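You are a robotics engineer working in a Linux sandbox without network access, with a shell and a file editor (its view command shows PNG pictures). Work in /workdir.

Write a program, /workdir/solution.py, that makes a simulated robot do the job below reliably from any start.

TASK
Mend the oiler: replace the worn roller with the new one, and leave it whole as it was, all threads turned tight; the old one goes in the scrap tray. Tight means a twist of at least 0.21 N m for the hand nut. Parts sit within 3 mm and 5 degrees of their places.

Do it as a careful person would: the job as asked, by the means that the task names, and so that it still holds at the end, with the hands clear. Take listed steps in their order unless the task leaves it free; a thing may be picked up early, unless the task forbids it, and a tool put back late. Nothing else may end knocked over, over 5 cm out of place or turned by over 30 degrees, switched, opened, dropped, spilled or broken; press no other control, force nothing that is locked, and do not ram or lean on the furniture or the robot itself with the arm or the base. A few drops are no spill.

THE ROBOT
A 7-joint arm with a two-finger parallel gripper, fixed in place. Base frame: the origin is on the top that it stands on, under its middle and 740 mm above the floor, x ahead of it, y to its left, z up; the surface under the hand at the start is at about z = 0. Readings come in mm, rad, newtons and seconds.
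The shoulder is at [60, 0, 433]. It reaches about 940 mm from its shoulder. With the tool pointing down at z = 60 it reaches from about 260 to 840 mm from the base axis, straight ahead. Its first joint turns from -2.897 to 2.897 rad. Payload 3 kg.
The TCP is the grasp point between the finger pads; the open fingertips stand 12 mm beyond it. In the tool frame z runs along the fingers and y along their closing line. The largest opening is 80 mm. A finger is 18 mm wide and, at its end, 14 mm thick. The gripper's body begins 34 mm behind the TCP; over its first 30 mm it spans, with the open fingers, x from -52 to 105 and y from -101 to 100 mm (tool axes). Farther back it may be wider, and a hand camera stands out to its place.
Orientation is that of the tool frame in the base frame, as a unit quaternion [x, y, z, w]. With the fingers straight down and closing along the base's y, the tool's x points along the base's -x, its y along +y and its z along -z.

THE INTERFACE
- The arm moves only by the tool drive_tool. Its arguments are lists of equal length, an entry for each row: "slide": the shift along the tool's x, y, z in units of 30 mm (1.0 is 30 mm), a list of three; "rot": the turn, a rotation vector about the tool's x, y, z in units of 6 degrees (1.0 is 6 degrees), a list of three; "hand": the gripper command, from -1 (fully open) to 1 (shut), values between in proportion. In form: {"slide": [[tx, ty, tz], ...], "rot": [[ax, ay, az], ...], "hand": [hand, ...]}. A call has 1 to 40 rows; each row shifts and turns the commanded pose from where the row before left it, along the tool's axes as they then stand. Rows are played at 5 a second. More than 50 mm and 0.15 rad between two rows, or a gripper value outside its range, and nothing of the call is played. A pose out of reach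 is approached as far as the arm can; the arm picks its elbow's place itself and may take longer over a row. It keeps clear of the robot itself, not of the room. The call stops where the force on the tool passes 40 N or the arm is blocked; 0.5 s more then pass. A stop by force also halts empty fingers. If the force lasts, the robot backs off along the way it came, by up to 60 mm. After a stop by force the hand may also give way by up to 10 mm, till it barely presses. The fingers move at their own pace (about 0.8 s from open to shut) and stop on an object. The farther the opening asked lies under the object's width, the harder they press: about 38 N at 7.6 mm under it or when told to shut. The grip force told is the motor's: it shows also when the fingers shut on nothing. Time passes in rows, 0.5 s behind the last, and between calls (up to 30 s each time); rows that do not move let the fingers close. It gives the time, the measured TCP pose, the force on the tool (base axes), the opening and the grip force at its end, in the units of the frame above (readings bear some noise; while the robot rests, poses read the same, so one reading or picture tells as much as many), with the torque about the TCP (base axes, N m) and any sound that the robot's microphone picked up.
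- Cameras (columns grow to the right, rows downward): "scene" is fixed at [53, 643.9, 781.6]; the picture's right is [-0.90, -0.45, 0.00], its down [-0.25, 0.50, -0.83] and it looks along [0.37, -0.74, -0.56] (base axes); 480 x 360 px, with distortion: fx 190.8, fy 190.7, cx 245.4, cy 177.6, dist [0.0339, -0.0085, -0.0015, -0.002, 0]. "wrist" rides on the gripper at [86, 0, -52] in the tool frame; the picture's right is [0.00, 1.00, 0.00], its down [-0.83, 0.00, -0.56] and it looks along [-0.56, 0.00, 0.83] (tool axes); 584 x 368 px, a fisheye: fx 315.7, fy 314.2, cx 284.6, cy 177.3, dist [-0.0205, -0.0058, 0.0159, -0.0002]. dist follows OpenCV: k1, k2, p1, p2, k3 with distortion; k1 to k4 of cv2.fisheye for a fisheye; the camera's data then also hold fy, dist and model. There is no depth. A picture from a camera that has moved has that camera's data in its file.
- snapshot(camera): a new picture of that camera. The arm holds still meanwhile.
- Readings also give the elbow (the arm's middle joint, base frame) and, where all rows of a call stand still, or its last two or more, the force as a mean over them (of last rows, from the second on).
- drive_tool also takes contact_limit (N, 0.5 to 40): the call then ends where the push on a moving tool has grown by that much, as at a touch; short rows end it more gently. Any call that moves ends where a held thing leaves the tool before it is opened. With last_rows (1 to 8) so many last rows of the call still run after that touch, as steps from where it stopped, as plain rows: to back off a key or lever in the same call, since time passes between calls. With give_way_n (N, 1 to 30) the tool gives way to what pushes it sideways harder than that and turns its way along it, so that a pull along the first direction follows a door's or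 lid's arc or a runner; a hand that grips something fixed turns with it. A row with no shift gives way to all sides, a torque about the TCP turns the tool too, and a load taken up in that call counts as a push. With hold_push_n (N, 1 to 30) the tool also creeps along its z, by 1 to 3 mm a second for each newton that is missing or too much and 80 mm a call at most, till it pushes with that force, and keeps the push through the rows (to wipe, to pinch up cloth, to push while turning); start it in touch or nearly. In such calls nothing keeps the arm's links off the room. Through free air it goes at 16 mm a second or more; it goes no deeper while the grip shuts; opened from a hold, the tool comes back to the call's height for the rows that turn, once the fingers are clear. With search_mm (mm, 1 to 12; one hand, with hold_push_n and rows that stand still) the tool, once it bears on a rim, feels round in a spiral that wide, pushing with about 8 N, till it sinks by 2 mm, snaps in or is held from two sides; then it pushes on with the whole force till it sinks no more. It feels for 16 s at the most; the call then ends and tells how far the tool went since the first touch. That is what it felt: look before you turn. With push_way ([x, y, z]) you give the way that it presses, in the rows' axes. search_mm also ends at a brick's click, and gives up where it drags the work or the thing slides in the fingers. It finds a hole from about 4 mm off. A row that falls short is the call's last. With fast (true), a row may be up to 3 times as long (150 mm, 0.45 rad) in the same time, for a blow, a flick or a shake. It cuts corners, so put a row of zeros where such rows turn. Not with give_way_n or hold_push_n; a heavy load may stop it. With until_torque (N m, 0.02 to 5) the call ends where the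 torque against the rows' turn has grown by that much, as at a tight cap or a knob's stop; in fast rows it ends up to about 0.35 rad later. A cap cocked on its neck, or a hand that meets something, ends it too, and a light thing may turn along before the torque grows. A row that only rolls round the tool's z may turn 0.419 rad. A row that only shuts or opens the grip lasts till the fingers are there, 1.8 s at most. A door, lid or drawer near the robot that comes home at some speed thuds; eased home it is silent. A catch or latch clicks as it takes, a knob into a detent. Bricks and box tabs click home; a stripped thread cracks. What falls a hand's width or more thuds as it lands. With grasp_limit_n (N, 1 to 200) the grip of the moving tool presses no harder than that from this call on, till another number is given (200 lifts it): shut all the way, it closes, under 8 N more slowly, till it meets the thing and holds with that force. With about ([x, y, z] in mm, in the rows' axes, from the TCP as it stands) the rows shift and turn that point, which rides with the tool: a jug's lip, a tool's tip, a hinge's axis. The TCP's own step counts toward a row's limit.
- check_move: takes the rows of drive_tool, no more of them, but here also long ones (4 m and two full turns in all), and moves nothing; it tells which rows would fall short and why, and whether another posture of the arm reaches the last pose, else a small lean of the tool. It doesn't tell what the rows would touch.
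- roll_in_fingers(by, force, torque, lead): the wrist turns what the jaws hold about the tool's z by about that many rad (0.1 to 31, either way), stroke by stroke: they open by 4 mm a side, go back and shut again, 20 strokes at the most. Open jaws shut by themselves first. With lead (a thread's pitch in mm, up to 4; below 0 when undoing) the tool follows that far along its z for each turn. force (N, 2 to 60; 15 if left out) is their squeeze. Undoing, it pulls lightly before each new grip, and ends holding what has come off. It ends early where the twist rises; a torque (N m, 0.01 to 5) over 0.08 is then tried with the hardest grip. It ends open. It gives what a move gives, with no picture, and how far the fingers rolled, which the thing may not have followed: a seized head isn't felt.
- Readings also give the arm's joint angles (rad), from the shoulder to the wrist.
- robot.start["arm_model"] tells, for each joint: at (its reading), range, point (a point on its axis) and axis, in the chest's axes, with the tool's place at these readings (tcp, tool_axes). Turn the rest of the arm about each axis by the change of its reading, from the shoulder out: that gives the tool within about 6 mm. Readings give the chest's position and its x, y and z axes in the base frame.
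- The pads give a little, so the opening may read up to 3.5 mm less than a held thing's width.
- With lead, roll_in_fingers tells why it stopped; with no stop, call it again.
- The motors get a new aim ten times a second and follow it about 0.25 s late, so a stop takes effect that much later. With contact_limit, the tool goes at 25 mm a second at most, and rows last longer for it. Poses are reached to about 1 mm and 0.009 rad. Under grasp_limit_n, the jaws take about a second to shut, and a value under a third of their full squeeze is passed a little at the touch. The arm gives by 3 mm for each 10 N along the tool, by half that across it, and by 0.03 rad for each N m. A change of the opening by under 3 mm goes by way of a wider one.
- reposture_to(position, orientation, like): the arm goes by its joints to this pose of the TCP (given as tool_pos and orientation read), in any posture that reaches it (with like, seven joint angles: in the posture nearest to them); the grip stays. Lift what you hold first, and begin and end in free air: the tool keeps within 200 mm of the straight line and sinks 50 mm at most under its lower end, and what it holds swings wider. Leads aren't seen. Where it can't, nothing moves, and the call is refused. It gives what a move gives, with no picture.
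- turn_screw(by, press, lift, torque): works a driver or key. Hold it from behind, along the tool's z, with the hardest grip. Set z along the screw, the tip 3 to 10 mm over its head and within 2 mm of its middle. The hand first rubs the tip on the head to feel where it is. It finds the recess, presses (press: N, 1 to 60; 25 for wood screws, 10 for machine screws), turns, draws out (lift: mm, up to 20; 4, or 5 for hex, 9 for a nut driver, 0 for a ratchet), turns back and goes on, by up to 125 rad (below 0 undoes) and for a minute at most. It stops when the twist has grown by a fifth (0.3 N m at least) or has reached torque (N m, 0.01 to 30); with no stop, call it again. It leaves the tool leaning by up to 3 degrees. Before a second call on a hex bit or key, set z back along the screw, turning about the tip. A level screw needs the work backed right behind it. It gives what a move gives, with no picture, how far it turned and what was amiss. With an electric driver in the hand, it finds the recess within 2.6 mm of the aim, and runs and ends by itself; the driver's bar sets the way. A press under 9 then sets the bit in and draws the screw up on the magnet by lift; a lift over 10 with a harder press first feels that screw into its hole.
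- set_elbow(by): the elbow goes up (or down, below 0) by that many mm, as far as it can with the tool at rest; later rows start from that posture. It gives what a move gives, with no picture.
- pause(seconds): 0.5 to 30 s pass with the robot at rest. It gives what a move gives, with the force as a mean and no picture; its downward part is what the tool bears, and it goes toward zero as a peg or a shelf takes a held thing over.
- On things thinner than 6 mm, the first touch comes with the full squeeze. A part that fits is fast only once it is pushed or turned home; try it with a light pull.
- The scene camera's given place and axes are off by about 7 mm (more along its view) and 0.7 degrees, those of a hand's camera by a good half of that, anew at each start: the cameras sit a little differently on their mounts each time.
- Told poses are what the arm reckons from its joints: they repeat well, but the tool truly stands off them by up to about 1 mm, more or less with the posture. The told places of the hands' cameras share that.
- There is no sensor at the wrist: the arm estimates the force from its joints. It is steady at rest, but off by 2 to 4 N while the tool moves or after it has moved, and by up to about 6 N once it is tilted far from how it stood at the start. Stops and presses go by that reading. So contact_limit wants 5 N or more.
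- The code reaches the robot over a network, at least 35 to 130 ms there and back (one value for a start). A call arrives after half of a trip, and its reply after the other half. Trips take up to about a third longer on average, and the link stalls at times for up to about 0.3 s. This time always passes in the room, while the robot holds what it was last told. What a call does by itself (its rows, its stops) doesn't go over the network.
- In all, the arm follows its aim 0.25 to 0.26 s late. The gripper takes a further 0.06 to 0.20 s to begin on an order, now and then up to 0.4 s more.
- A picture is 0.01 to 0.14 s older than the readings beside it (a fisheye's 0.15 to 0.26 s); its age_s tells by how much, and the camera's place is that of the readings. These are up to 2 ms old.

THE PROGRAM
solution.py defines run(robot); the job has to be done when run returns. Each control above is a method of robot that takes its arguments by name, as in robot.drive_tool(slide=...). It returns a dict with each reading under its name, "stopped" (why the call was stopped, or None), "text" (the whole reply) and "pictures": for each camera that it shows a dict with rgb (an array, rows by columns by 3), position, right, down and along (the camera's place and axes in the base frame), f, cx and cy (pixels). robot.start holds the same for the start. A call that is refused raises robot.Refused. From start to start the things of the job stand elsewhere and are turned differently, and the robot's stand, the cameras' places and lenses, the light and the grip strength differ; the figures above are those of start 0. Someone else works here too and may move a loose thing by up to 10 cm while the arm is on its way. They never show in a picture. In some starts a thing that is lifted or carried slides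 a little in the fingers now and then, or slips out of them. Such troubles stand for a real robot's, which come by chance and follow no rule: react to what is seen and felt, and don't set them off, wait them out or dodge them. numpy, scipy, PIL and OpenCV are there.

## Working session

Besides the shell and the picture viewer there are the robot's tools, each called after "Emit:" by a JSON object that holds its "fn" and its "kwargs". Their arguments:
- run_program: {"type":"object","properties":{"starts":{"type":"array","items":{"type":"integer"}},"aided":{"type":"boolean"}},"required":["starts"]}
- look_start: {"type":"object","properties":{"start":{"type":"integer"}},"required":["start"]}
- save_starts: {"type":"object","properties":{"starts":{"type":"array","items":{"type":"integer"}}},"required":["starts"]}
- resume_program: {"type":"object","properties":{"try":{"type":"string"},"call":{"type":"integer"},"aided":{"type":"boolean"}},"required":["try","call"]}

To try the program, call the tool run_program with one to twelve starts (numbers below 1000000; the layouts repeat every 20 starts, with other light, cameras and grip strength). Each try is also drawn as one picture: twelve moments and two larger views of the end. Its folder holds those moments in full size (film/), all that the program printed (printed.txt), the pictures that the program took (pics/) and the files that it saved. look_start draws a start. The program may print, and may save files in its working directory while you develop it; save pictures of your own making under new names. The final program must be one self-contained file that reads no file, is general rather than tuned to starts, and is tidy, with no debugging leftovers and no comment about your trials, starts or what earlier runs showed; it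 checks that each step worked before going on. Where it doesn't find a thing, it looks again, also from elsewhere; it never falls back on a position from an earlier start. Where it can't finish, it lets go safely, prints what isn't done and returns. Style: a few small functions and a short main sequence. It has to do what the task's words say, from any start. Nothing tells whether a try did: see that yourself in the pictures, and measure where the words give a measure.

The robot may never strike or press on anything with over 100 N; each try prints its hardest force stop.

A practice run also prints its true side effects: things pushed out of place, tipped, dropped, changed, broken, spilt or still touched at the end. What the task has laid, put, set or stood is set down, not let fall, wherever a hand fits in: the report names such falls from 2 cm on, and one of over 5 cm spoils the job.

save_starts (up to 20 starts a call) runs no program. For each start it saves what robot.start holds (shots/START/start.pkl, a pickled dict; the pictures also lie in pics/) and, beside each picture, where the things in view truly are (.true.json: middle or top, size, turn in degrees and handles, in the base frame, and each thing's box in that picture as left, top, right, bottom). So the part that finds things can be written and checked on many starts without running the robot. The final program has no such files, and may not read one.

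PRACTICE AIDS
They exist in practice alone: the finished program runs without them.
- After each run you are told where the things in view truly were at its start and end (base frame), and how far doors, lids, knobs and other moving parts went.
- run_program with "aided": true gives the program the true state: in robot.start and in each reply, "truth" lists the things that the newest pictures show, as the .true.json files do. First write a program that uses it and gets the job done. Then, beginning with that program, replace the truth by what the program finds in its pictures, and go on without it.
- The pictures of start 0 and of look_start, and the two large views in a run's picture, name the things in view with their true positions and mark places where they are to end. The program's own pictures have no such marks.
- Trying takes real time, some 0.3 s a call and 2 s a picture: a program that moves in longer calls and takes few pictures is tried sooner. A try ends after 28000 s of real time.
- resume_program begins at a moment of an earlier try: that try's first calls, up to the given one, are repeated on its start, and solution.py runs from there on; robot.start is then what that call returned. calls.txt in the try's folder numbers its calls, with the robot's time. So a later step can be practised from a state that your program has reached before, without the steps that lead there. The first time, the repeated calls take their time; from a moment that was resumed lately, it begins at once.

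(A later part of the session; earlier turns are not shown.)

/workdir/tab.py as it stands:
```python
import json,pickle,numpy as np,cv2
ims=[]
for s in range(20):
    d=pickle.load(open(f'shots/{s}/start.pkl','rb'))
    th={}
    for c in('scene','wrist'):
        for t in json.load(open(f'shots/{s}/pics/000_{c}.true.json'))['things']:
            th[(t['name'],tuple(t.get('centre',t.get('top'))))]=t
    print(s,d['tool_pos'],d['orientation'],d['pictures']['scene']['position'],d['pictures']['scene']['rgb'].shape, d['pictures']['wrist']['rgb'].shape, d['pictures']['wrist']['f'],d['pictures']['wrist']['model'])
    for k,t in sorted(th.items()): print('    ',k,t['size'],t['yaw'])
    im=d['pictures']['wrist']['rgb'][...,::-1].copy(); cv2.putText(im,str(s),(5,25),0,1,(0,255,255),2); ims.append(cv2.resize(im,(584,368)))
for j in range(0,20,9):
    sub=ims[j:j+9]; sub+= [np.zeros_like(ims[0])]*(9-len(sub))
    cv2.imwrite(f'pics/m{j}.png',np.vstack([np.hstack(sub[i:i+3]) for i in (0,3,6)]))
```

```bash
cd /workdir && cat dev/fit0.py && cat dev/t3.py && cat dev/e5.py && python3 tab.py && nproc && free -g
```

```text
import numpy as np, cv2, pickle
from scipy.spatial.transform import Rotation as Rot
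from scipy.optimize import least_squares
from lib2 import pose,DOWN,up,rv
from cam import L,stack,gam
inv=np.linalg.inv
def small(x):
    T=np.eye(4); T[:3,3]=x[:3]; T[:3,:3]=Rot.from_rotvec(np.radians(x[3:])).as_matrix(); return T
def big(T): return np.r_[T[:3,3],np.degrees(rv(T))]
def ap(T,P): return np.asarray(P,float)@T[:3,:3].T+T[:3,3]
class View:
    def __init__(s,pic):
        s.pic=pic; s.rgb=pic['rgb']; s.told=np.eye(4); s.told[:3,3]=pic['position']
        s.told[:3,:3]=Rot.from_matrix(np.array([pic['right'],pic['down'],pic['along']]).T).as_matrix()
        s.log=np.log(cv2.GaussianBlur(s.rgb.astype(np.float32),(0,0),.8)+25)
    def px(s,q):
        k=s.pic['dist']; r=np.hypot(q[...,0],q[...,1])+1e-9; t=np.arctan2(r,q[...,2]); t2=t*t
        g=t*(1+t2*(k[0]+t2*(k[1]+t2*(k[2]+t2*k[3]))))/r
        return q[...,:2]*g[...,None]*[s.pic['f'],s.pic['fy']]+[s.pic['cx'],s.pic['cy']]
def box(c,size): return (np.array(c,float),np.array(size)/2,None)
def rod(c,d,l,axis=2): h=np.full(3,d/2); h[axis]=l/2; return (np.array(c,float),h,axis)
E3=np.eye(3)
def edges(solid,eye,gap):
    c,h,k=solid; out=[]
    def line(mid,k):
        t=np.linspace(-1,1,max(3,int(2*h[k]/gap))+2)[1:-1,None]*h[k]
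        out.append(np.c_[mid+t*E3[k],np.tile(E3[k],(len(t),1))])
    if k is None:
        for k in range(3):
            for a in(-1,1):
                for b in(-1,1): line(c+h*(a*E3[k-1]+b*E3[k-2]),k)
    else:
        r=h[k-1]; ring=lambda a: np.multiply.outer(np.cos(a),E3[k-2])+np.multiply.outer(np.sin(a),E3[k-1])
        a=np.linspace(0,2*np.pi,max(16,int(7*r/gap)),endpoint=False)
        for e in(-1,1): out.append(np.c_[c+e*h[k]*E3[k]+r*ring(a),ring(a+np.pi/2)])
        v=eye-c; d=np.hypot(v[k-2],v[k-1])
        if d>r:
            for e in(-1,1): line(c+r*ring(np.arctan2(v[k-1],v[k-2])+e*np.arccos(r/d)),k)
    return np.vstack(out)
def hidden(P,eye,solid,eps=.25):
    c,h,k=solid
    N=np.vstack([E3,-E3]); D=np.r_[h,h]
    if k is not None:
        a=np.arange(32)*np.pi/16; N=np.vstack([N,np.outer(np.cos(a),E3[k-2])+np.outer(np.sin(a),E3[k-1])]); D=np.r_[D,np.full(32,h[k-1])]
    rate=(eye-P)@N.T; t=(D-eps-(P-c)@N.T)/np.where(rate==0,1e-9,rate)
    return np.where(rate<0,t,0).max(1)<np.where(rate>=0,t,1).min(1)
def outline(model,eye,gap=3,cover=()):
    E=np.vstack([edges(s,eye,gap) for s in model])
    for s in list(model)+list(cover): E=E[~hidden(E[:,:3],eye,s)]
    return E[:,:3],E[:,3:]
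def match(view,CT,model,reach,cover=(),gap=3):
    P,t=outline(model,inv(CT)[:3,3],gap,cover)
    u=view.px(ap(CT,P)); n=(view.px(ap(CT,P+.1*t))-u)[:,::-1]*[1,-1]; n/=np.linalg.norm(n,axis=1,keepdims=True)+1e-9
    H,W=view.rgb.shape[:2]; ok=(u[:,0]>3)&(u[:,0]<W-4)&(u[:,1]>3)&(u[:,1]<H-4)
    P,u,n=P[ok],u[ok],n[ok]
    if not len(P): return P,u,n,np.zeros(0)
    s=np.arange(-reach-1,reach+1.01,.5); g=(u[:,None]+s[:,None]*n[:,None]).astype(np.float32)
    tang=(n[:,::-1]*[1,-1])[:,None].astype(np.float32)
    c=sum(cv2.remap(view.log,g+k*tang,None,cv2.INTER_LINEAR,borderMode=cv2.BORDER_REPLICATE) for k in(-1.5,0,1.5))/3
    d=c[:,2:]-c[:,:-2]; d=np.linalg.norm(d-.6*d.mean(2,keepdims=True),axis=2); s=s[1:-1]
    peak=(d[:,1:-1]>=d[:,2:])&(d[:,1:-1]>=d[:,:-2])
    score=np.minimum(d[:,1:-1],.15)*np.exp(-.5*(s[1:-1]/reach)**2*2)*peak
    i=score.argmax(1)+1; r=np.arange(len(P)); a,b,c=d[r,i-1],d[r,i],d[r,i+1]
    off=s[i]+.25*(a-c)/np.minimum(a-2*b+c,-1e-9)*peak[r,i-1]
    w=np.clip((b*peak[r,i-1]-.015)/.05,0,1)
    return P,u+off[:,None]*n,n,w
def draw(view,CT,model,sc=3,cover=(),im=None):
    if im is None: im=cv2.resize(gam(view.rgb[...,::-1],.75),None,fx=sc,fy=sc,interpolation=cv2.INTER_CUBIC)
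    P,_=outline(model,inv(CT)[:3,3],1.5,cover)
    for x,y in (view.px(ap(CT,P))+.5)*sc-.5:
        if abs(x)+abs(y)<1e4: cv2.circle(im,(int(round(x)),int(round(y))),1,(255,0,255),-1)
    return im
def calib(views,models,O,fix=np.eye(4),reaches=(14,10,6,4,3,2,2)):
    x=np.r_[big(fix),np.zeros(6)]; sig=np.array([3,3,3,.5,.5,.5,20,20,.7,.1,.1,5])
    for reach in reaches:
        ct=lambda v,x: inv(v.told@small(x[:6]))@O@small(x[6:])
        M=[match(v,ct(v,x),m,reach) for v,m in zip(views,models)]
        def res(x):
            r=np.concatenate([w*((v.px(ap(ct(v,x),P))-m)*n).sum(1) for v,(P,m,n,w) in zip(views,M)])
            k=reach/4
            return np.r_[np.sign(r)*k*np.sqrt(np.log1p((r/k)**2))/1.5,x/sig]
        x=least_squares(res,x).x
    return small(x[:6]),O@small(x[6:])
from fit0 import *
import glob
D0=dict(pl=240,pw=84,ph=10,po=92,pi=57,pwid=52,ptop=102,slot=71.5,sw=30,bl=184,bw=44,bt=114,lid=32,lidz=147,cup=30,cupz=123,nd=28,nz=120,ntop=129,hole=9,stud=8,stop=124,rd=40,rl=100,bi=56,bo=70,bwid=28,bh=42,bhole=9.5,bbot=102)
def zrod(x,d,a,b): return rod((x,0,(a+b)/2),d,b-a)
def models(d):
    globals().update({'_'+k:v for k,v in d.items()})
    m={}
    m['plate']=[box((0,0,_ph/2),(_pl,_pw,_ph))]
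    m['posts']=[box((s*(_po+_pi)/2,0,(_ph+_ptop)/2),(_po-_pi,_pwid,_ptop-_ph)) for s in(-1,1)]
    m['open']=[box((s*(_po+_slot)/2,0,(_ph+_ptop)/2),(_po-_slot,_pwid,_ptop-_ph)) for s in(-1,1)]+[box((s*(_pi+_slot)/2,t*(_pwid+_sw)/4,(_ph+_ptop)/2),(_slot-_pi,(_pwid-_sw)/2,_ptop-_ph)) for s in(-1,1) for t in(-1,1)]
    m['studs']=[zrod(s*80,_stud,102,_stop) for s in(-1,1)]
    m['bar']=[box((0,0,(_bbot+_bt)/2),(_bl,_bw,_bt-_bbot)),zrod(0,_lid,_lidz,150),zrod(0,_cup,_cupz,_lidz)]
    m['bholes']=[zrod(s*80,_bhole,_bt-.02,_bt) for s in(-1,1)]
    m['nuts']=[zrod(s*80,_nd,_nz,_ntop) for s in(-1,1)]+[zrod(s*80,_hole,_ntop-.02,_ntop) for s in(-1,1)]
    for n,z in(('worn',37),('press',79)):
        m[n]=[rod((0,0,z),_rd,_rl,0)]+[box((s*(_bi+_bo)/2,0,z),(_bo-_bi,_bwid,_bh)) for s in(-1,1)]
    return m
MOUNT=np.eye(4); MOUNT[:3,:3]=Rot.from_matrix(np.array([[0,1,0],[-.8264,0,-.5631],[-.5631,0,.8264]]).T).as_matrix(); MOUNT[:3,3]=[86.2,0,-51.8]
def fingermask(v,fix):
    g=v.pic.get('gap',80)/2; m=np.zeros(v.rgb.shape[:2],np.uint8); C=inv(MOUNT@fix)
    for s in(-1,1):
        for (x,y0,y1,z0,z1) in((10.5,-2,16,-10,14),(12,4,29,-45,-8)):
            P=np.array([[a,s*(g+b),c] for a in(-x,x) for b in(y0,y1) for c in(z0,z1)])
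            cv2.fillConvexPoly(m,cv2.convexHull(v.px(ap(C,P)).astype(np.int32)),1)
    return m
S=[]
for f in sorted(glob.glob('../runs/005_start7/*cal.pkl'))+['../runs/003_start7/o%d.pkl'%i for i in range(4)]+['../runs/005_start7/04nut.pkl']: S.append((f,['plate','posts','bar','nuts','press','worn'],None))
for f in('06open','07open','08pr','05bar'): S.append((f'../runs/006_start7/{f}.pkl',['plate','open','studs','press','worn'],None))
for f in('14open2','15open2','16open2','17open2','18open2'): S.append((f'../runs/006_start7/{f}.pkl',['plate','open','studs','worn'],None))
for f in('12pr','13pr','16open2'): S.append((f'../runs/006_start7/{f}.pkl',['press'],0))
for f in('19new','20new','02cal','01cal'): S.append((glob.glob(f'../runs/00[56]_start7/{f}.pkl')[0],['press'],1))
for f in('05bar','06open','14open2','15open2','17open2'): S.append((f'../runs/006_start7/{f}.pkl',['bar','bholes'],2))
obj=[pose((750,34.5,-58)),pose((378,247,-58),yaw=102),pose((550.5,16,-102))]
V=[View(L(f)) for f,_,_ in S]
fix,O=pickle.load(open('fix7.pkl','rb')); O=pose((550,145,0))
keys=list(D0); nd=len(keys)
x=np.r_[big(fix),np.zeros(3),np.zeros(9),np.zeros(nd),np.zeros(3*len(V)),0]
sig=np.r_[3,3,3,.5,.5,.5,1,1,.1,[3]*9,[1.5]*nd,[.3]*(3*len(V)),.01]
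def unpack(x):
    d={k:D0[k]+x[18+i] for i,k in enumerate(keys)}; m=models(d); out=[]
    for j,(v,(f,names,o)) in enumerate(zip(V,S)):
        T=O@pose((x[6],x[7],0),yaw=x[8]) if o is None else pose((x[9+3*o],x[10+3*o],0))@obj[o]@pose(yaw=x[11+3*o])
        out.append((inv(pose(x[18+nd+3*j:][:3])@v.told@small(x[:6]))@T,sum((m[n] for n in names),[])))
    return d,out
import fit0
for reach in(7,5,4,3,3,2.5,2):
    d,U=unpack(x); M=[]
    for v,(CT,mod) in zip(V,U):
        fm=fingermask(v,small(x[:6])); items=[]
        for i,s in enumerate(mod):
            old=fit0.outline
            P,m,n,w=match(v,CT,[s],reach,cover=mod)
            if len(P):
                mi=np.clip(m.astype(int),0,[583,367]); w=w*(1-fm[mi[:,1],mi[:,0]]); items.append((np.full(len(P),i),(P-s[0])/s[1],m,n,w))
        M.append([np.concatenate(a) for a in zip(*items)])
    def res(x):
        d,U=unpack(x); r=[]
        for v,(CT,mod),(i,Pn,m,n,w) in zip(V,U,M):
            P=np.array([s[0] for s in mod])[i]+Pn*np.array([s[1] for s in mod])[i]
            c=np.array([v.pic['cx'],v.pic['cy']])
            r.append(w*(((v.px(ap(CT,P))-c)*(1+x[-1])+c-m)*n).sum(1))
        r=np.concatenate(r); k=reach/4
        return np.r_[np.sign(r)*k*np.sqrt(np.log1p((r/k)**2))/1.5,x/sig]
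    x=least_squares(res,x,max_nfev=6).x
    print(reach,x[:18],x[-1]*100)
d,U=unpack(x); print({k:round(v,2) for k,v in d.items()}); print(x[18+nd:-1].reshape(-1,3).std(0))
pickle.dump((small(x[:6]),O),open('fix7.pkl','wb'))
ims=[draw(v,CT,m,3) for v,(CT,m) in zip(V,U)]
cv2.imwrite('../pics/a.png',stack([stack([ims[10][300:750,350:1400],ims[22][350:750,400:1300]],1),stack([ims[15][200:850,550:1150],ims[17][:800,600:1200],ims[18][:900,600:1100]],1),stack([ims[5][500:1000,600:1100],ims[8][700:,600:1300],ims[24][:600,700:1000]],1)]))
def run(robot):
    a=Arm(robot); a.hand=-1
    O=pose((550,145,0),yaw=180)
    print(robot.start['joint angles'],robot.start['elbow'])
    a.go(pose((550,145,220))@DOWN)
    r=a.take(robot.set_elbow(by=200)); print(r['text']); a.aim=a.T.copy()
    a.check(pose((900,100,30))@DOWN); a.check(pose((200,100,30))@DOWN);a.check(pose((500,100,30))@DOWN); a.check(pose((77,-232,25),yaw=-56)@DOWN)
    a.grip(56)
    G=lambda th,u0,z=43,ph=0: O@pose((u0,0,z),roll=ph)@pose(pitch=-th)@pose(roll=180)
    for th,u0 in((0,0),(10,12),(20,22),(20,33),(25,28),(25,35),(30,30),(30,35)):
        T=G(th,u0)
        a.go(up(T,75)); a.go(up(T,-3),contact_limit=6,step=6,tag=f'{th},{u0}'); a.snap(f'p{th}_{u0}'); a.snap(f's{th}_{u0}','scene'); a.go(up(T,75))
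    T=G(30,35)
    a.go(up(T,10)); a.go(T,contact_limit=6); a.grip(0); a.snap('w'); a.go(up(T,100),contact_limit=15); a.snap('w')
    a.take(robot.pause(seconds=10)); a.log('pause'); a.snap('w'); print(thing(robot.snapshot(camera='wrist'),'worn roller'))
    a.go(up(T,150)); a.go(pose((0,-60,0))@up(T,150)); a.go(up(T,150)); a.go(up(T,72)); a.snap('w');print(thing(robot.snapshot(camera='wrist'),'worn roller'))
    a.go(up(T,-3),contact_limit=8,step=5); a.snap('w');print(thing(robot.snapshot(camera='wrist'),'worn roller'))
    a.go(up(T,72))
    for du in(.5,1,1.5,-.5,-1,-1.5):
        a.go(pose((du,0,0))@up(T,70)); a.go(pose((du,0,0))@up(T,55),contact_limit=8,step=3,tag=f'du{du}'); a.go(pose((du,0,0))@up(T,70))
    a.snap('w')
0 [289.4, -338.2, 411.8] [0.001, 1.0, 0.0, 0.0] [ 53.  643.9 781.6] (360, 480, 3) (368, 584, 3) 315.7 fisheye
     ('hand nut', (400.0, -124.0, 122.0)) [28.0, 28.0, 15.0] -45.0
     ('hand nut', (513.0, -237.0, 122.0)) [28.0, 28.0, 15.0] -45.0
     ('new roller', (508.0, -51.0, 21.0)) [140.0, 40.0, 42.0] 158.0
     ('oil bar', (456.0, -180.0, 126.0)) [184.0, 44.0, 48.0] -45.0
     ('pawl', (275.0, -389.0, 14.0)) [45.0, 34.0, 27.0] -44.0
     ('pressure roller', (456.0, -180.0, 79.0)) [140.0, 40.0, 42.0] -45.0
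     ('scrap tray', (714.0, -311.0, 4.0)) [184.0, 114.0] -48.0
     ('worn roller', (456.0, -180.0, 37.0)) [140.0, 40.0, 42.0] -45.0
1 [450.6, 269.3, 353.5] [0.001, 1.0, 0.0, 0.0] [  56.3 -496.8  622. ] (360, 480, 3) (368, 584, 3) 315.7 fisheye
     ('hand nut', (470.0, 145.0, 122.0)) [28.0, 28.0, 15.0] 0.0
     ('hand nut', (630.0, 145.0, 122.0)) [28.0, 28.0, 15.0] 0.0
     ('leaflet', (650.0, 510.0, 133.0)) [420.0, 193.0, 265.0] 13.0
     ('new roller', (327.0, 144.0, 21.0)) [140.0, 40.0, 42.0] -44.0
     ('oil bar', (550.0, 145.0, 126.0)) [184.0, 44.0, 48.0] 0.0
     ('pressure roller', (550.0, 145.0, 79.0)) [140.0, 40.0, 42.0] 0.0
     ('scrap tray', (825.0, 235.0, 4.0)) [184.0, 114.0] -3.0
     ('worn roller', (550.0, 145.0, 37.0)) [140.0, 40.0, 42.0] 0.0
2 [478.0, 82.9, 326.2] [0.001, 1.0, 0.0, 0.0] [  54.4 -643.6  623.8] (360, 480, 3) (368, 584, 3) 315.7 fisheye
     ('hand nut', (470.0, 194.0, 122.0)) [28.0, 28.0, 15.0] -135.0
     ('hand nut', (583.0, 307.0, 122.0)) [28.0, 28.0, 15.0] -135.0
     ('leaflet', (813.0, 46.0, 133.0)) [420.0, 193.0, 265.0] -146.0
     ('new roller', (649.0, 154.0, 21.0)) [140.0, 40.0, 42.0] 57.0
     ('oil bar', (527.0, 251.0, 126.0)) [184.0, 44.0, 48.0] -135.0
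     ('scrap tray', (396.0, -7.0, 4.0)) [184.0, 114.0] -138.0
     ('scrap tray', (396.0, -7.0, 18.0)) [190.0, 120.0, 35.0] -138.0
     ('worn roller', (527.0, 251.0, 37.0)) [140.0, 40.0, 42.0] -135.0
3 [104.1, -434.7, 397.5] [-0.001, 1.0, 0.0, 0.0] [  53.4 -647.5  619.1] (360, 480, 3) (368, 584, 3) 315.7 fisheye
     ('hand nut', (95.0, -630.0, 122.0)) [28.0, 28.0, 15.0] -90.0
     ('hand nut', (95.0, -470.0, 122.0)) [28.0, 28.0, 15.0] -90.0
     ('new roller', (77.0, -232.0, 21.0)) [140.0, 40.0, 42.0] -56.0
     ('oil bar', (95.0, -550.0, 126.0)) [184.0, 44.0, 48.0] -90.0
     ('pressure roller', (95.0, -550.0, 79.0)) [140.0, 40.0, 42.0] -90.0
     ('scrap tray', (185.0, -825.0, 4.0)) [184.0, 114.0] -93.0
     ('worn roller', (95.0, -550.0, 37.0)) [140.0, 40.0, 42.0] -90.0
4 [484.0, 225.7, 308.1] [0.002, 1.0, 0.0, 0.0] [ 400.6 -493.6  621. ] (360, 480, 3) (368, 584, 3) 315.7 fisheye
     ('hand nut', (420.0, 245.0, 122.0)) [28.0, 28.0, 15.0] 0.0
     ('hand nut', (580.0, 245.0, 122.0)) [28.0, 28.0, 15.0] 0.0
     ('new roller', (432.0, 82.0, 21.0)) [140.0, 40.0, 42.0] -116.0
     ('oil bar', (500.0, 245.0, 126.0)) [184.0, 44.0, 48.0] 0.0
     ('pawl', (519.0, -30.0, 14.0)) [45.0, 34.0, 27.0] 1.0
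     ('pressure roller', (500.0, 245.0, 79.0)) [140.0, 40.0, 42.0] 0.0
     ('scrap tray', (775.0, 335.0, 4.0)) [184.0, 114.0] -3.0
     ('scrap tray', (775.0, 335.0, 18.0)) [190.0, 120.0, 35.0] -3.0
     ('worn roller', (500.0, 245.0, 37.0)) [140.0, 40.0, 42.0] 0.0
5 [440.9, -202.4, 329.5] [0.0, 1.0, 0.0, 0.0] [225.  496.2 620.9] (360, 480, 3) (368, 584, 3) 315.7 fisheye
     ('hand nut', (435.0, -159.0, 122.0)) [28.0, 28.0, 15.0] -45.0
     ('hand nut', (548.0, -272.0, 122.0)) [28.0, 28.0, 15.0] -45.0
     ('new roller', (383.0, 73.0, 21.0)) [140.0, 40.0, 42.0] -90.0
     ('oil bar', (491.0, -216.0, 126.0)) [184.0, 44.0, 48.0] -45.0
     ('pawl', (311.0, -424.0, 14.0)) [45.0, 34.0, 27.0] -44.0
     ('pressure roller', (491.0, -216.0, 79.0)) [140.0, 40.0, 42.0] -45.0
     ('scrap tray', (750.0, -346.0, 4.0)) [184.0, 114.0] -48.0
     ('worn roller', (491.0, -216.0, 37.0)) [140.0, 40.0, 42.0] -45.0
6 [352.6, 348.6, 318.3] [0.001, 1.0, 0.0, 0.0] [ 398.1 -492.2  624.9] (360, 480, 3) (368, 584, 3) 315.7 fisheye
     ('hand nut', (420.0, 245.0, 122.0)) [28.0, 28.0, 15.0] 0.0
     ('hand nut', (580.0, 245.0, 122.0)) [28.0, 28.0, 15.0] 0.0
     ('leaflet', (526.0, 571.0, 133.0)) [420.0, 193.0, 265.0] 6.0
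     ('new roller', (284.0, 287.0, 21.0)) [140.0, 40.0, 42.0] 50.0
     ('oil bar', (500.0, 245.0, 126.0)) [184.0, 44.0, 48.0] 0.0
     ('pressure roller', (500.0, 245.0, 79.0)) [140.0, 40.0, 42.0] 0.0
     ('scrap tray', (775.0, 335.0, 4.0)) [184.0, 114.0] -3.0
     ('worn roller', (500.0, 245.0, 37.0)) [140.0, 40.0, 42.0] 0.0
7 [490.7, 170.5, 336.4] [0.0, 1.0, 0.0, 0.0] [ 401.2 -642.   624.9] (360, 480, 3) (368, 584, 3) 315.7 fisheye
     ('hand nut', (470.0, 145.0, 122.0)) [28.0, 28.0, 15.0] 0.0
     ('hand nut', (630.0, 145.0, 122.0)) [28.0, 28.0, 15.0] 0.0
     ('leaflet', (489.0, 454.0, 133.0)) [420.0, 193.0, 265.0] 0.0
     ('new roller', (378.0, 247.0, 21.0)) [140.0, 40.0, 42.0] 102.0
     ('oil bar', (550.0, 145.0, 126.0)) [184.0, 44.0, 48.0] 0.0
     ('pressure roller', (550.0, 145.0, 79.0)) [140.0, 40.0, 42.0] 0.0
     ('scrap tray', (825.0, 235.0, 4.0)) [184.0, 114.0] -3.0
     ('worn roller', (550.0, 145.0, 37.0)) [140.0, 40.0, 42.0] 0.0
8 [142.4, 363.4, 351.8] [0.0, 1.0, 0.0, 0.0] [ 398.6 -492.6  623. ] (360, 480, 3) (368, 584, 3) 315.7 fisheye
     ('hand nut', (470.0, 245.0, 122.0)) [28.0, 28.0, 15.0] 0.0
     ('hand nut', (630.0, 245.0, 122.0)) [28.0, 28.0, 15.0] 0.0
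     ('new roller', (345.0, 361.0, 21.0)) [140.0, 40.0, 42.0] -24.0
     ('oil bar', (550.0, 245.0, 126.0)) [184.0, 44.0, 48.0] 0.0
     ('pressure roller', (550.0, 245.0, 79.0)) [140.0, 40.0, 42.0] 0.0
     ('scrap tray', (825.0, 335.0, 4.0)) [184.0, 114.0] -3.0
     ('steel strip coil', (70.0, 650.0, 20.0)) [146.0, 146.0, 40.0] 0.0
     ('worn roller', (550.0, 245.0, 37.0)) [140.0, 40.0, 42.0] 0.0
9 [438.4, 323.4, 354.9] [0.001, 1.0, 0.0, -0.001] [222.2 497.7 618.6] (360, 480, 3) (368, 584, 3) 315.7 fisheye
     ('hand nut', (245.0, 320.0, 122.0)) [28.0, 28.0, 15.0] -90.0
     ('hand nut', (245.0, 480.0, 122.0)) [28.0, 28.0, 15.0] -90.0
     ('leaflet', (520.0, 377.0, 133.0)) [420.0, 193.0, 265.0] -88.0
     ('new roller', (228.0, 683.0, 21.0)) [140.0, 40.0, 42.0] -17.0
     ('oil bar', (245.0, 400.0, 126.0)) [184.0, 44.0, 48.0] -90.0
     ('pressure roller', (245.0, 400.0, 79.0)) [140.0, 40.0, 42.0] -90.0
     ('scrap tray', (335.0, 125.0, 4.0)) [184.0, 114.0] -93.0
     ('scrap tray', (335.0, 125.0, 18.0)) [190.0, 120.0, 35.0] -93.0
     ('worn roller', (245.0, 400.0, 37.0)) [140.0, 40.0, 42.0] -90.0
10 [-21.3, 400.4, 413.8] [0.0, 1.0, 0.0, -0.001] [217.8 499.1 778.3] (360, 480, 3) (368, 584, 3) 315.7 fisheye
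     ('hand nut', (245.0, 320.0, 122.0)) [28.0, 28.0, 15.0] -90.0
     ('hand nut', (245.0, 480.0, 122.0)) [28.0, 28.0, 15.0] -90.0
     ('new roller', (341.0, 709.0, 21.0)) [140.0, 40.0, 42.0] 120.0
     ('oil bar', (245.0, 400.0, 126.0)) [184.0, 44.0, 48.0] -90.0
     ('pawl', (-30.0, 380.0, 14.0)) [45.0, 34.0, 27.0] -89.0
     ('pressure roller', (245.0, 400.0, 79.0)) [140.0, 40.0, 42.0] -90.0
     ('scrap tray', (335.0, 125.0, 4.0)) [184.0, 114.0] -93.0
     ('worn roller', (245.0, 400.0, 37.0)) [140.0, 40.0, 42.0] -90.0
11 [484.0, 33.4, 375.8] [0.0, 1.0, 0.0, 0.0] [ 223.6 -495.3  620.5] (360, 480, 3) (368, 584, 3) 315.7 fisheye
     ('hand nut', (329.0, -18.0, 122.0)) [28.0, 28.0, 15.0] -135.0
     ('hand nut', (442.0, 95.0, 122.0)) [28.0, 28.0, 15.0] -135.0
     ('leaflet', (582.0, -249.0, 133.0)) [420.0, 193.0, 265.0] -127.0
     ('new roller', (695.0, 139.0, 21.0)) [140.0, 40.0, 42.0] 64.0
     ('oil bar', (385.0, 39.0, 126.0)) [184.0, 44.0, 48.0] -135.0
     ('pressure roller', (385.0, 39.0, 79.0)) [140.0, 40.0, 42.0] -135.0
     ('scrap tray', (255.0, -219.0, 4.0)) [184.0, 114.0] -138.0
     ('worn roller', (385.0, 39.0, 37.0)) [140.0, 40.0, 42.0] -135.0
12 [273.7, 284.7, 376.1] [-0.001, 1.0, 0.0, 0.0] [ 224.1 -644.6  781.4] (360, 480, 3) (368, 584, 3) 315.7 fisheye
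     ('hand nut', (477.0, 187.0, 122.0)) [28.0, 28.0, 15.0] 45.0
     ('hand nut', (590.0, 301.0, 122.0)) [28.0, 28.0, 15.0] 45.0
     ('leaflet', (331.0, 525.0, 133.0)) [420.0, 193.0, 265.0] 37.0
     ('new roller', (400.0, 272.0, 21.0)) [140.0, 40.0, 42.0] -147.0
     ('oil bar', (534.0, 244.0, 126.0)) [184.0, 44.0, 48.0] 45.0
     ('pressure roller', (534.0, 244.0, 79.0)) [140.0, 40.0, 42.0] 45.0
     ('scrap tray', (665.0, 502.0, 4.0)) [184.0, 114.0] 42.0
     ('worn roller', (534.0, 244.0, 37.0)) [140.0, 40.0, 42.0] 45.0
13 [524.6, -44.2, 373.0] [0.0, 1.0, 0.0, -0.001] [  52.9 -644.1  621.2] (360, 480, 3) (368, 584, 3) 315.7 fisheye
     ('hand nut', (506.0, -159.0, 122.0)) [28.0, 28.0, 15.0] -45.0
     ('hand nut', (619.0, -272.0, 122.0)) [28.0, 28.0, 15.0] -45.0
     ('leaflet', (842.0, -65.0, 133.0)) [420.0, 193.0, 265.0] -39.0
     ('new roller', (454.0, -270.0, 21.0)) [140.0, 40.0, 42.0] 132.0
     ('oil bar', (562.0, -216.0, 126.0)) [184.0, 44.0, 48.0] -45.0
     ('pressure roller', (562.0, -216.0, 79.0)) [140.0, 40.0, 42.0] -45.0
     ('scrap tray', (820.0, -346.0, 4.0)) [184.0, 114.0] -48.0
     ('worn roller', (562.0, -216.0, 37.0)) [140.0, 40.0, 42.0] -45.0
14 [241.1, 365.1, 413.3] [-0.001, 1.0, -0.001, 0.0] [ 399.7 -492.2  623.8] (360, 480, 3) (368, 584, 3) 315.7 fisheye
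     ('hand nut', (370.0, 195.0, 122.0)) [28.0, 28.0, 15.0] 0.0
     ('hand nut', (530.0, 195.0, 122.0)) [28.0, 28.0, 15.0] 0.0
     ('new roller', (326.0, 320.0, 21.0)) [140.0, 40.0, 42.0] -145.0
     ('oil bar', (450.0, 195.0, 126.0)) [184.0, 44.0, 48.0] 0.0
     ('pressure roller', (450.0, 195.0, 79.0)) [140.0, 40.0, 42.0] 0.0
     ('scrap tray', (725.0, 285.0, 4.0)) [184.0, 114.0] -3.0
     ('worn roller', (450.0, 195.0, 37.0)) [140.0, 40.0, 42.0] 0.0
15 [189.8, 382.4, 348.2] [0.002, 1.0, 0.0, 0.0] [ 225.  -643.6  625.6] (360, 480, 3) (368, 584, 3) 315.7 fisheye
     ('hand nut', (470.0, 195.0, 122.0)) [28.0, 28.0, 15.0] 0.0
     ('hand nut', (630.0, 195.0, 122.0)) [28.0, 28.0, 15.0] 0.0
     ('new roller', (527.0, 341.0, 21.0)) [140.0, 40.0, 42.0] -39.0
     ('oil bar', (550.0, 195.0, 126.0)) [184.0, 44.0, 48.0] 0.0
     ('pressure roller', (550.0, 195.0, 79.0)) [140.0, 40.0, 42.0] 0.0
     ('scrap tray', (825.0, 285.0, 4.0)) [184.0, 114.0] -3.0
     ('steel strip coil', (70.0, 600.0, 20.0)) [146.0, 146.0, 40.0] 0.0
     ('worn roller', (550.0, 195.0, 37.0)) [140.0, 40.0, 42.0] 0.0
16 [466.1, 134.7, 330.5] [0.0, 1.0, 0.0, 0.0] [ 403.4 -493.8  622.1] (360, 480, 3) (368, 584, 3) 315.7 fisheye
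     ('hand nut', (265.0, 400.0, 122.0)) [28.0, 28.0, 15.0] 45.0
     ('hand nut', (378.0, 513.0, 122.0)) [28.0, 28.0, 15.0] 45.0
     ('new roller', (347.0, 272.0, 21.0)) [140.0, 40.0, 42.0] -171.0
     ('oil bar', (322.0, 456.0, 126.0)) [184.0, 44.0, 48.0] 45.0
     ('pawl', (530.0, 276.0, 14.0)) [45.0, 34.0, 27.0] 46.0
     ('pressure roller', (322.0, 456.0, 79.0)) [140.0, 40.0, 42.0] 45.0
     ('scrap tray', (452.0, 714.0, 4.0)) [184.0, 114.0] 42.0
     ('worn roller', (322.0, 456.0, 37.0)) [140.0, 40.0, 42.0] 45.0
17 [427.3, 267.5, 337.3] [0.0, 1.0, 0.0, 0.0] [ 399.2 -642.6  622.7] (360, 480, 3) (368, 584, 3) 315.7 fisheye
     ('hand nut', (370.0, 145.0, 122.0)) [28.0, 28.0, 15.0] 0.0
     ('hand nut', (530.0, 145.0, 122.0)) [28.0, 28.0, 15.0] 0.0
     ('leaflet', (354.0, 454.0, 133.0)) [420.0, 193.0, 265.0] 7.0
     ('new roller', (368.0, 273.0, 21.0)) [140.0, 40.0, 42.0] 179.0
     ('oil bar', (450.0, 145.0, 126.0)) [184.0, 44.0, 48.0] 0.0
     ('pressure roller', (450.0, 145.0, 79.0)) [140.0, 40.0, 42.0] 0.0
     ('scrap tray', (725.0, 235.0, 4.0)) [184.0, 114.0] -3.0
     ('scrap tray', (725.0, 235.0, 18.0)) [190.0, 120.0, 35.0] -3.0
     ('worn roller', (450.0, 145.0, 37.0)) [140.0, 40.0, 42.0] 0.0
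18 [228.2, -308.0, 371.3] [0.001, 1.0, 0.0, 0.0] [221.9 494.  780.9] (360, 480, 3) (368, 584, 3) 315.7 fisheye
     ('hand nut', (435.0, -159.0, 122.0)) [28.0, 28.0, 15.0] -45.0
     ('hand nut', (548.0, -272.0, 122.0)) [28.0, 28.0, 15.0] -45.0
     ('new roller', (284.0, -135.0, 21.0)) [140.0, 40.0, 42.0] -111.0
     ('oil bar', (491.0, -216.0, 126.0)) [184.0, 44.0, 48.0] -45.0
     ('pawl', (311.0, -424.0, 14.0)) [45.0, 34.0, 27.0] -44.0
     ('pressure roller', (491.0, -216.0, 79.0)) [140.0, 40.0, 42.0] -45.0
     ('scrap tray', (750.0, -346.0, 4.0)) [184.0, 114.0] -48.0
     ('worn roller', (491.0, -216.0, 37.0)) [140.0, 40.0, 42.0] -45.0
19 [465.1, 254.6, 334.1] [0.001, 1.0, 0.0, 0.0] [ 219.6 -642.4  623.3] (360, 480, 3) (368, 584, 3) 315.7 fisheye
     ('hand nut', (470.0, 245.0, 122.0)) [28.0, 28.0, 15.0] 0.0
     ('hand nut', (630.0, 245.0, 122.0)) [28.0, 28.0, 15.0] 0.0
     ('leaflet', (585.0, 566.0, 133.0)) [420.0, 193.0, 265.0] 5.0
     ('new roller', (251.0, 456.0, 21.0)) [140.0, 40.0, 42.0] 70.0
     ('oil bar', (550.0, 245.0, 126.0)) [184.0, 44.0, 48.0] 0.0
     ('pawl', (569.0, -30.0, 14.0)) [45.0, 34.0, 27.0] 1.0
     ('pressure roller', (550.0, 245.0, 79.0)) [140.0, 40.0, 42.0] 0.0
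     ('scrap tray', (825.0, 335.0, 4.0)) [184.0, 114.0] -3.0
     ('worn roller', (550.0, 245.0, 37.0)) [140.0, 40.0, 42.0] 0.0
2
               total        used        free      shared  buff/cache   available
Mem:               3           0           3           0           0           3
Swap:              0           0           0
```

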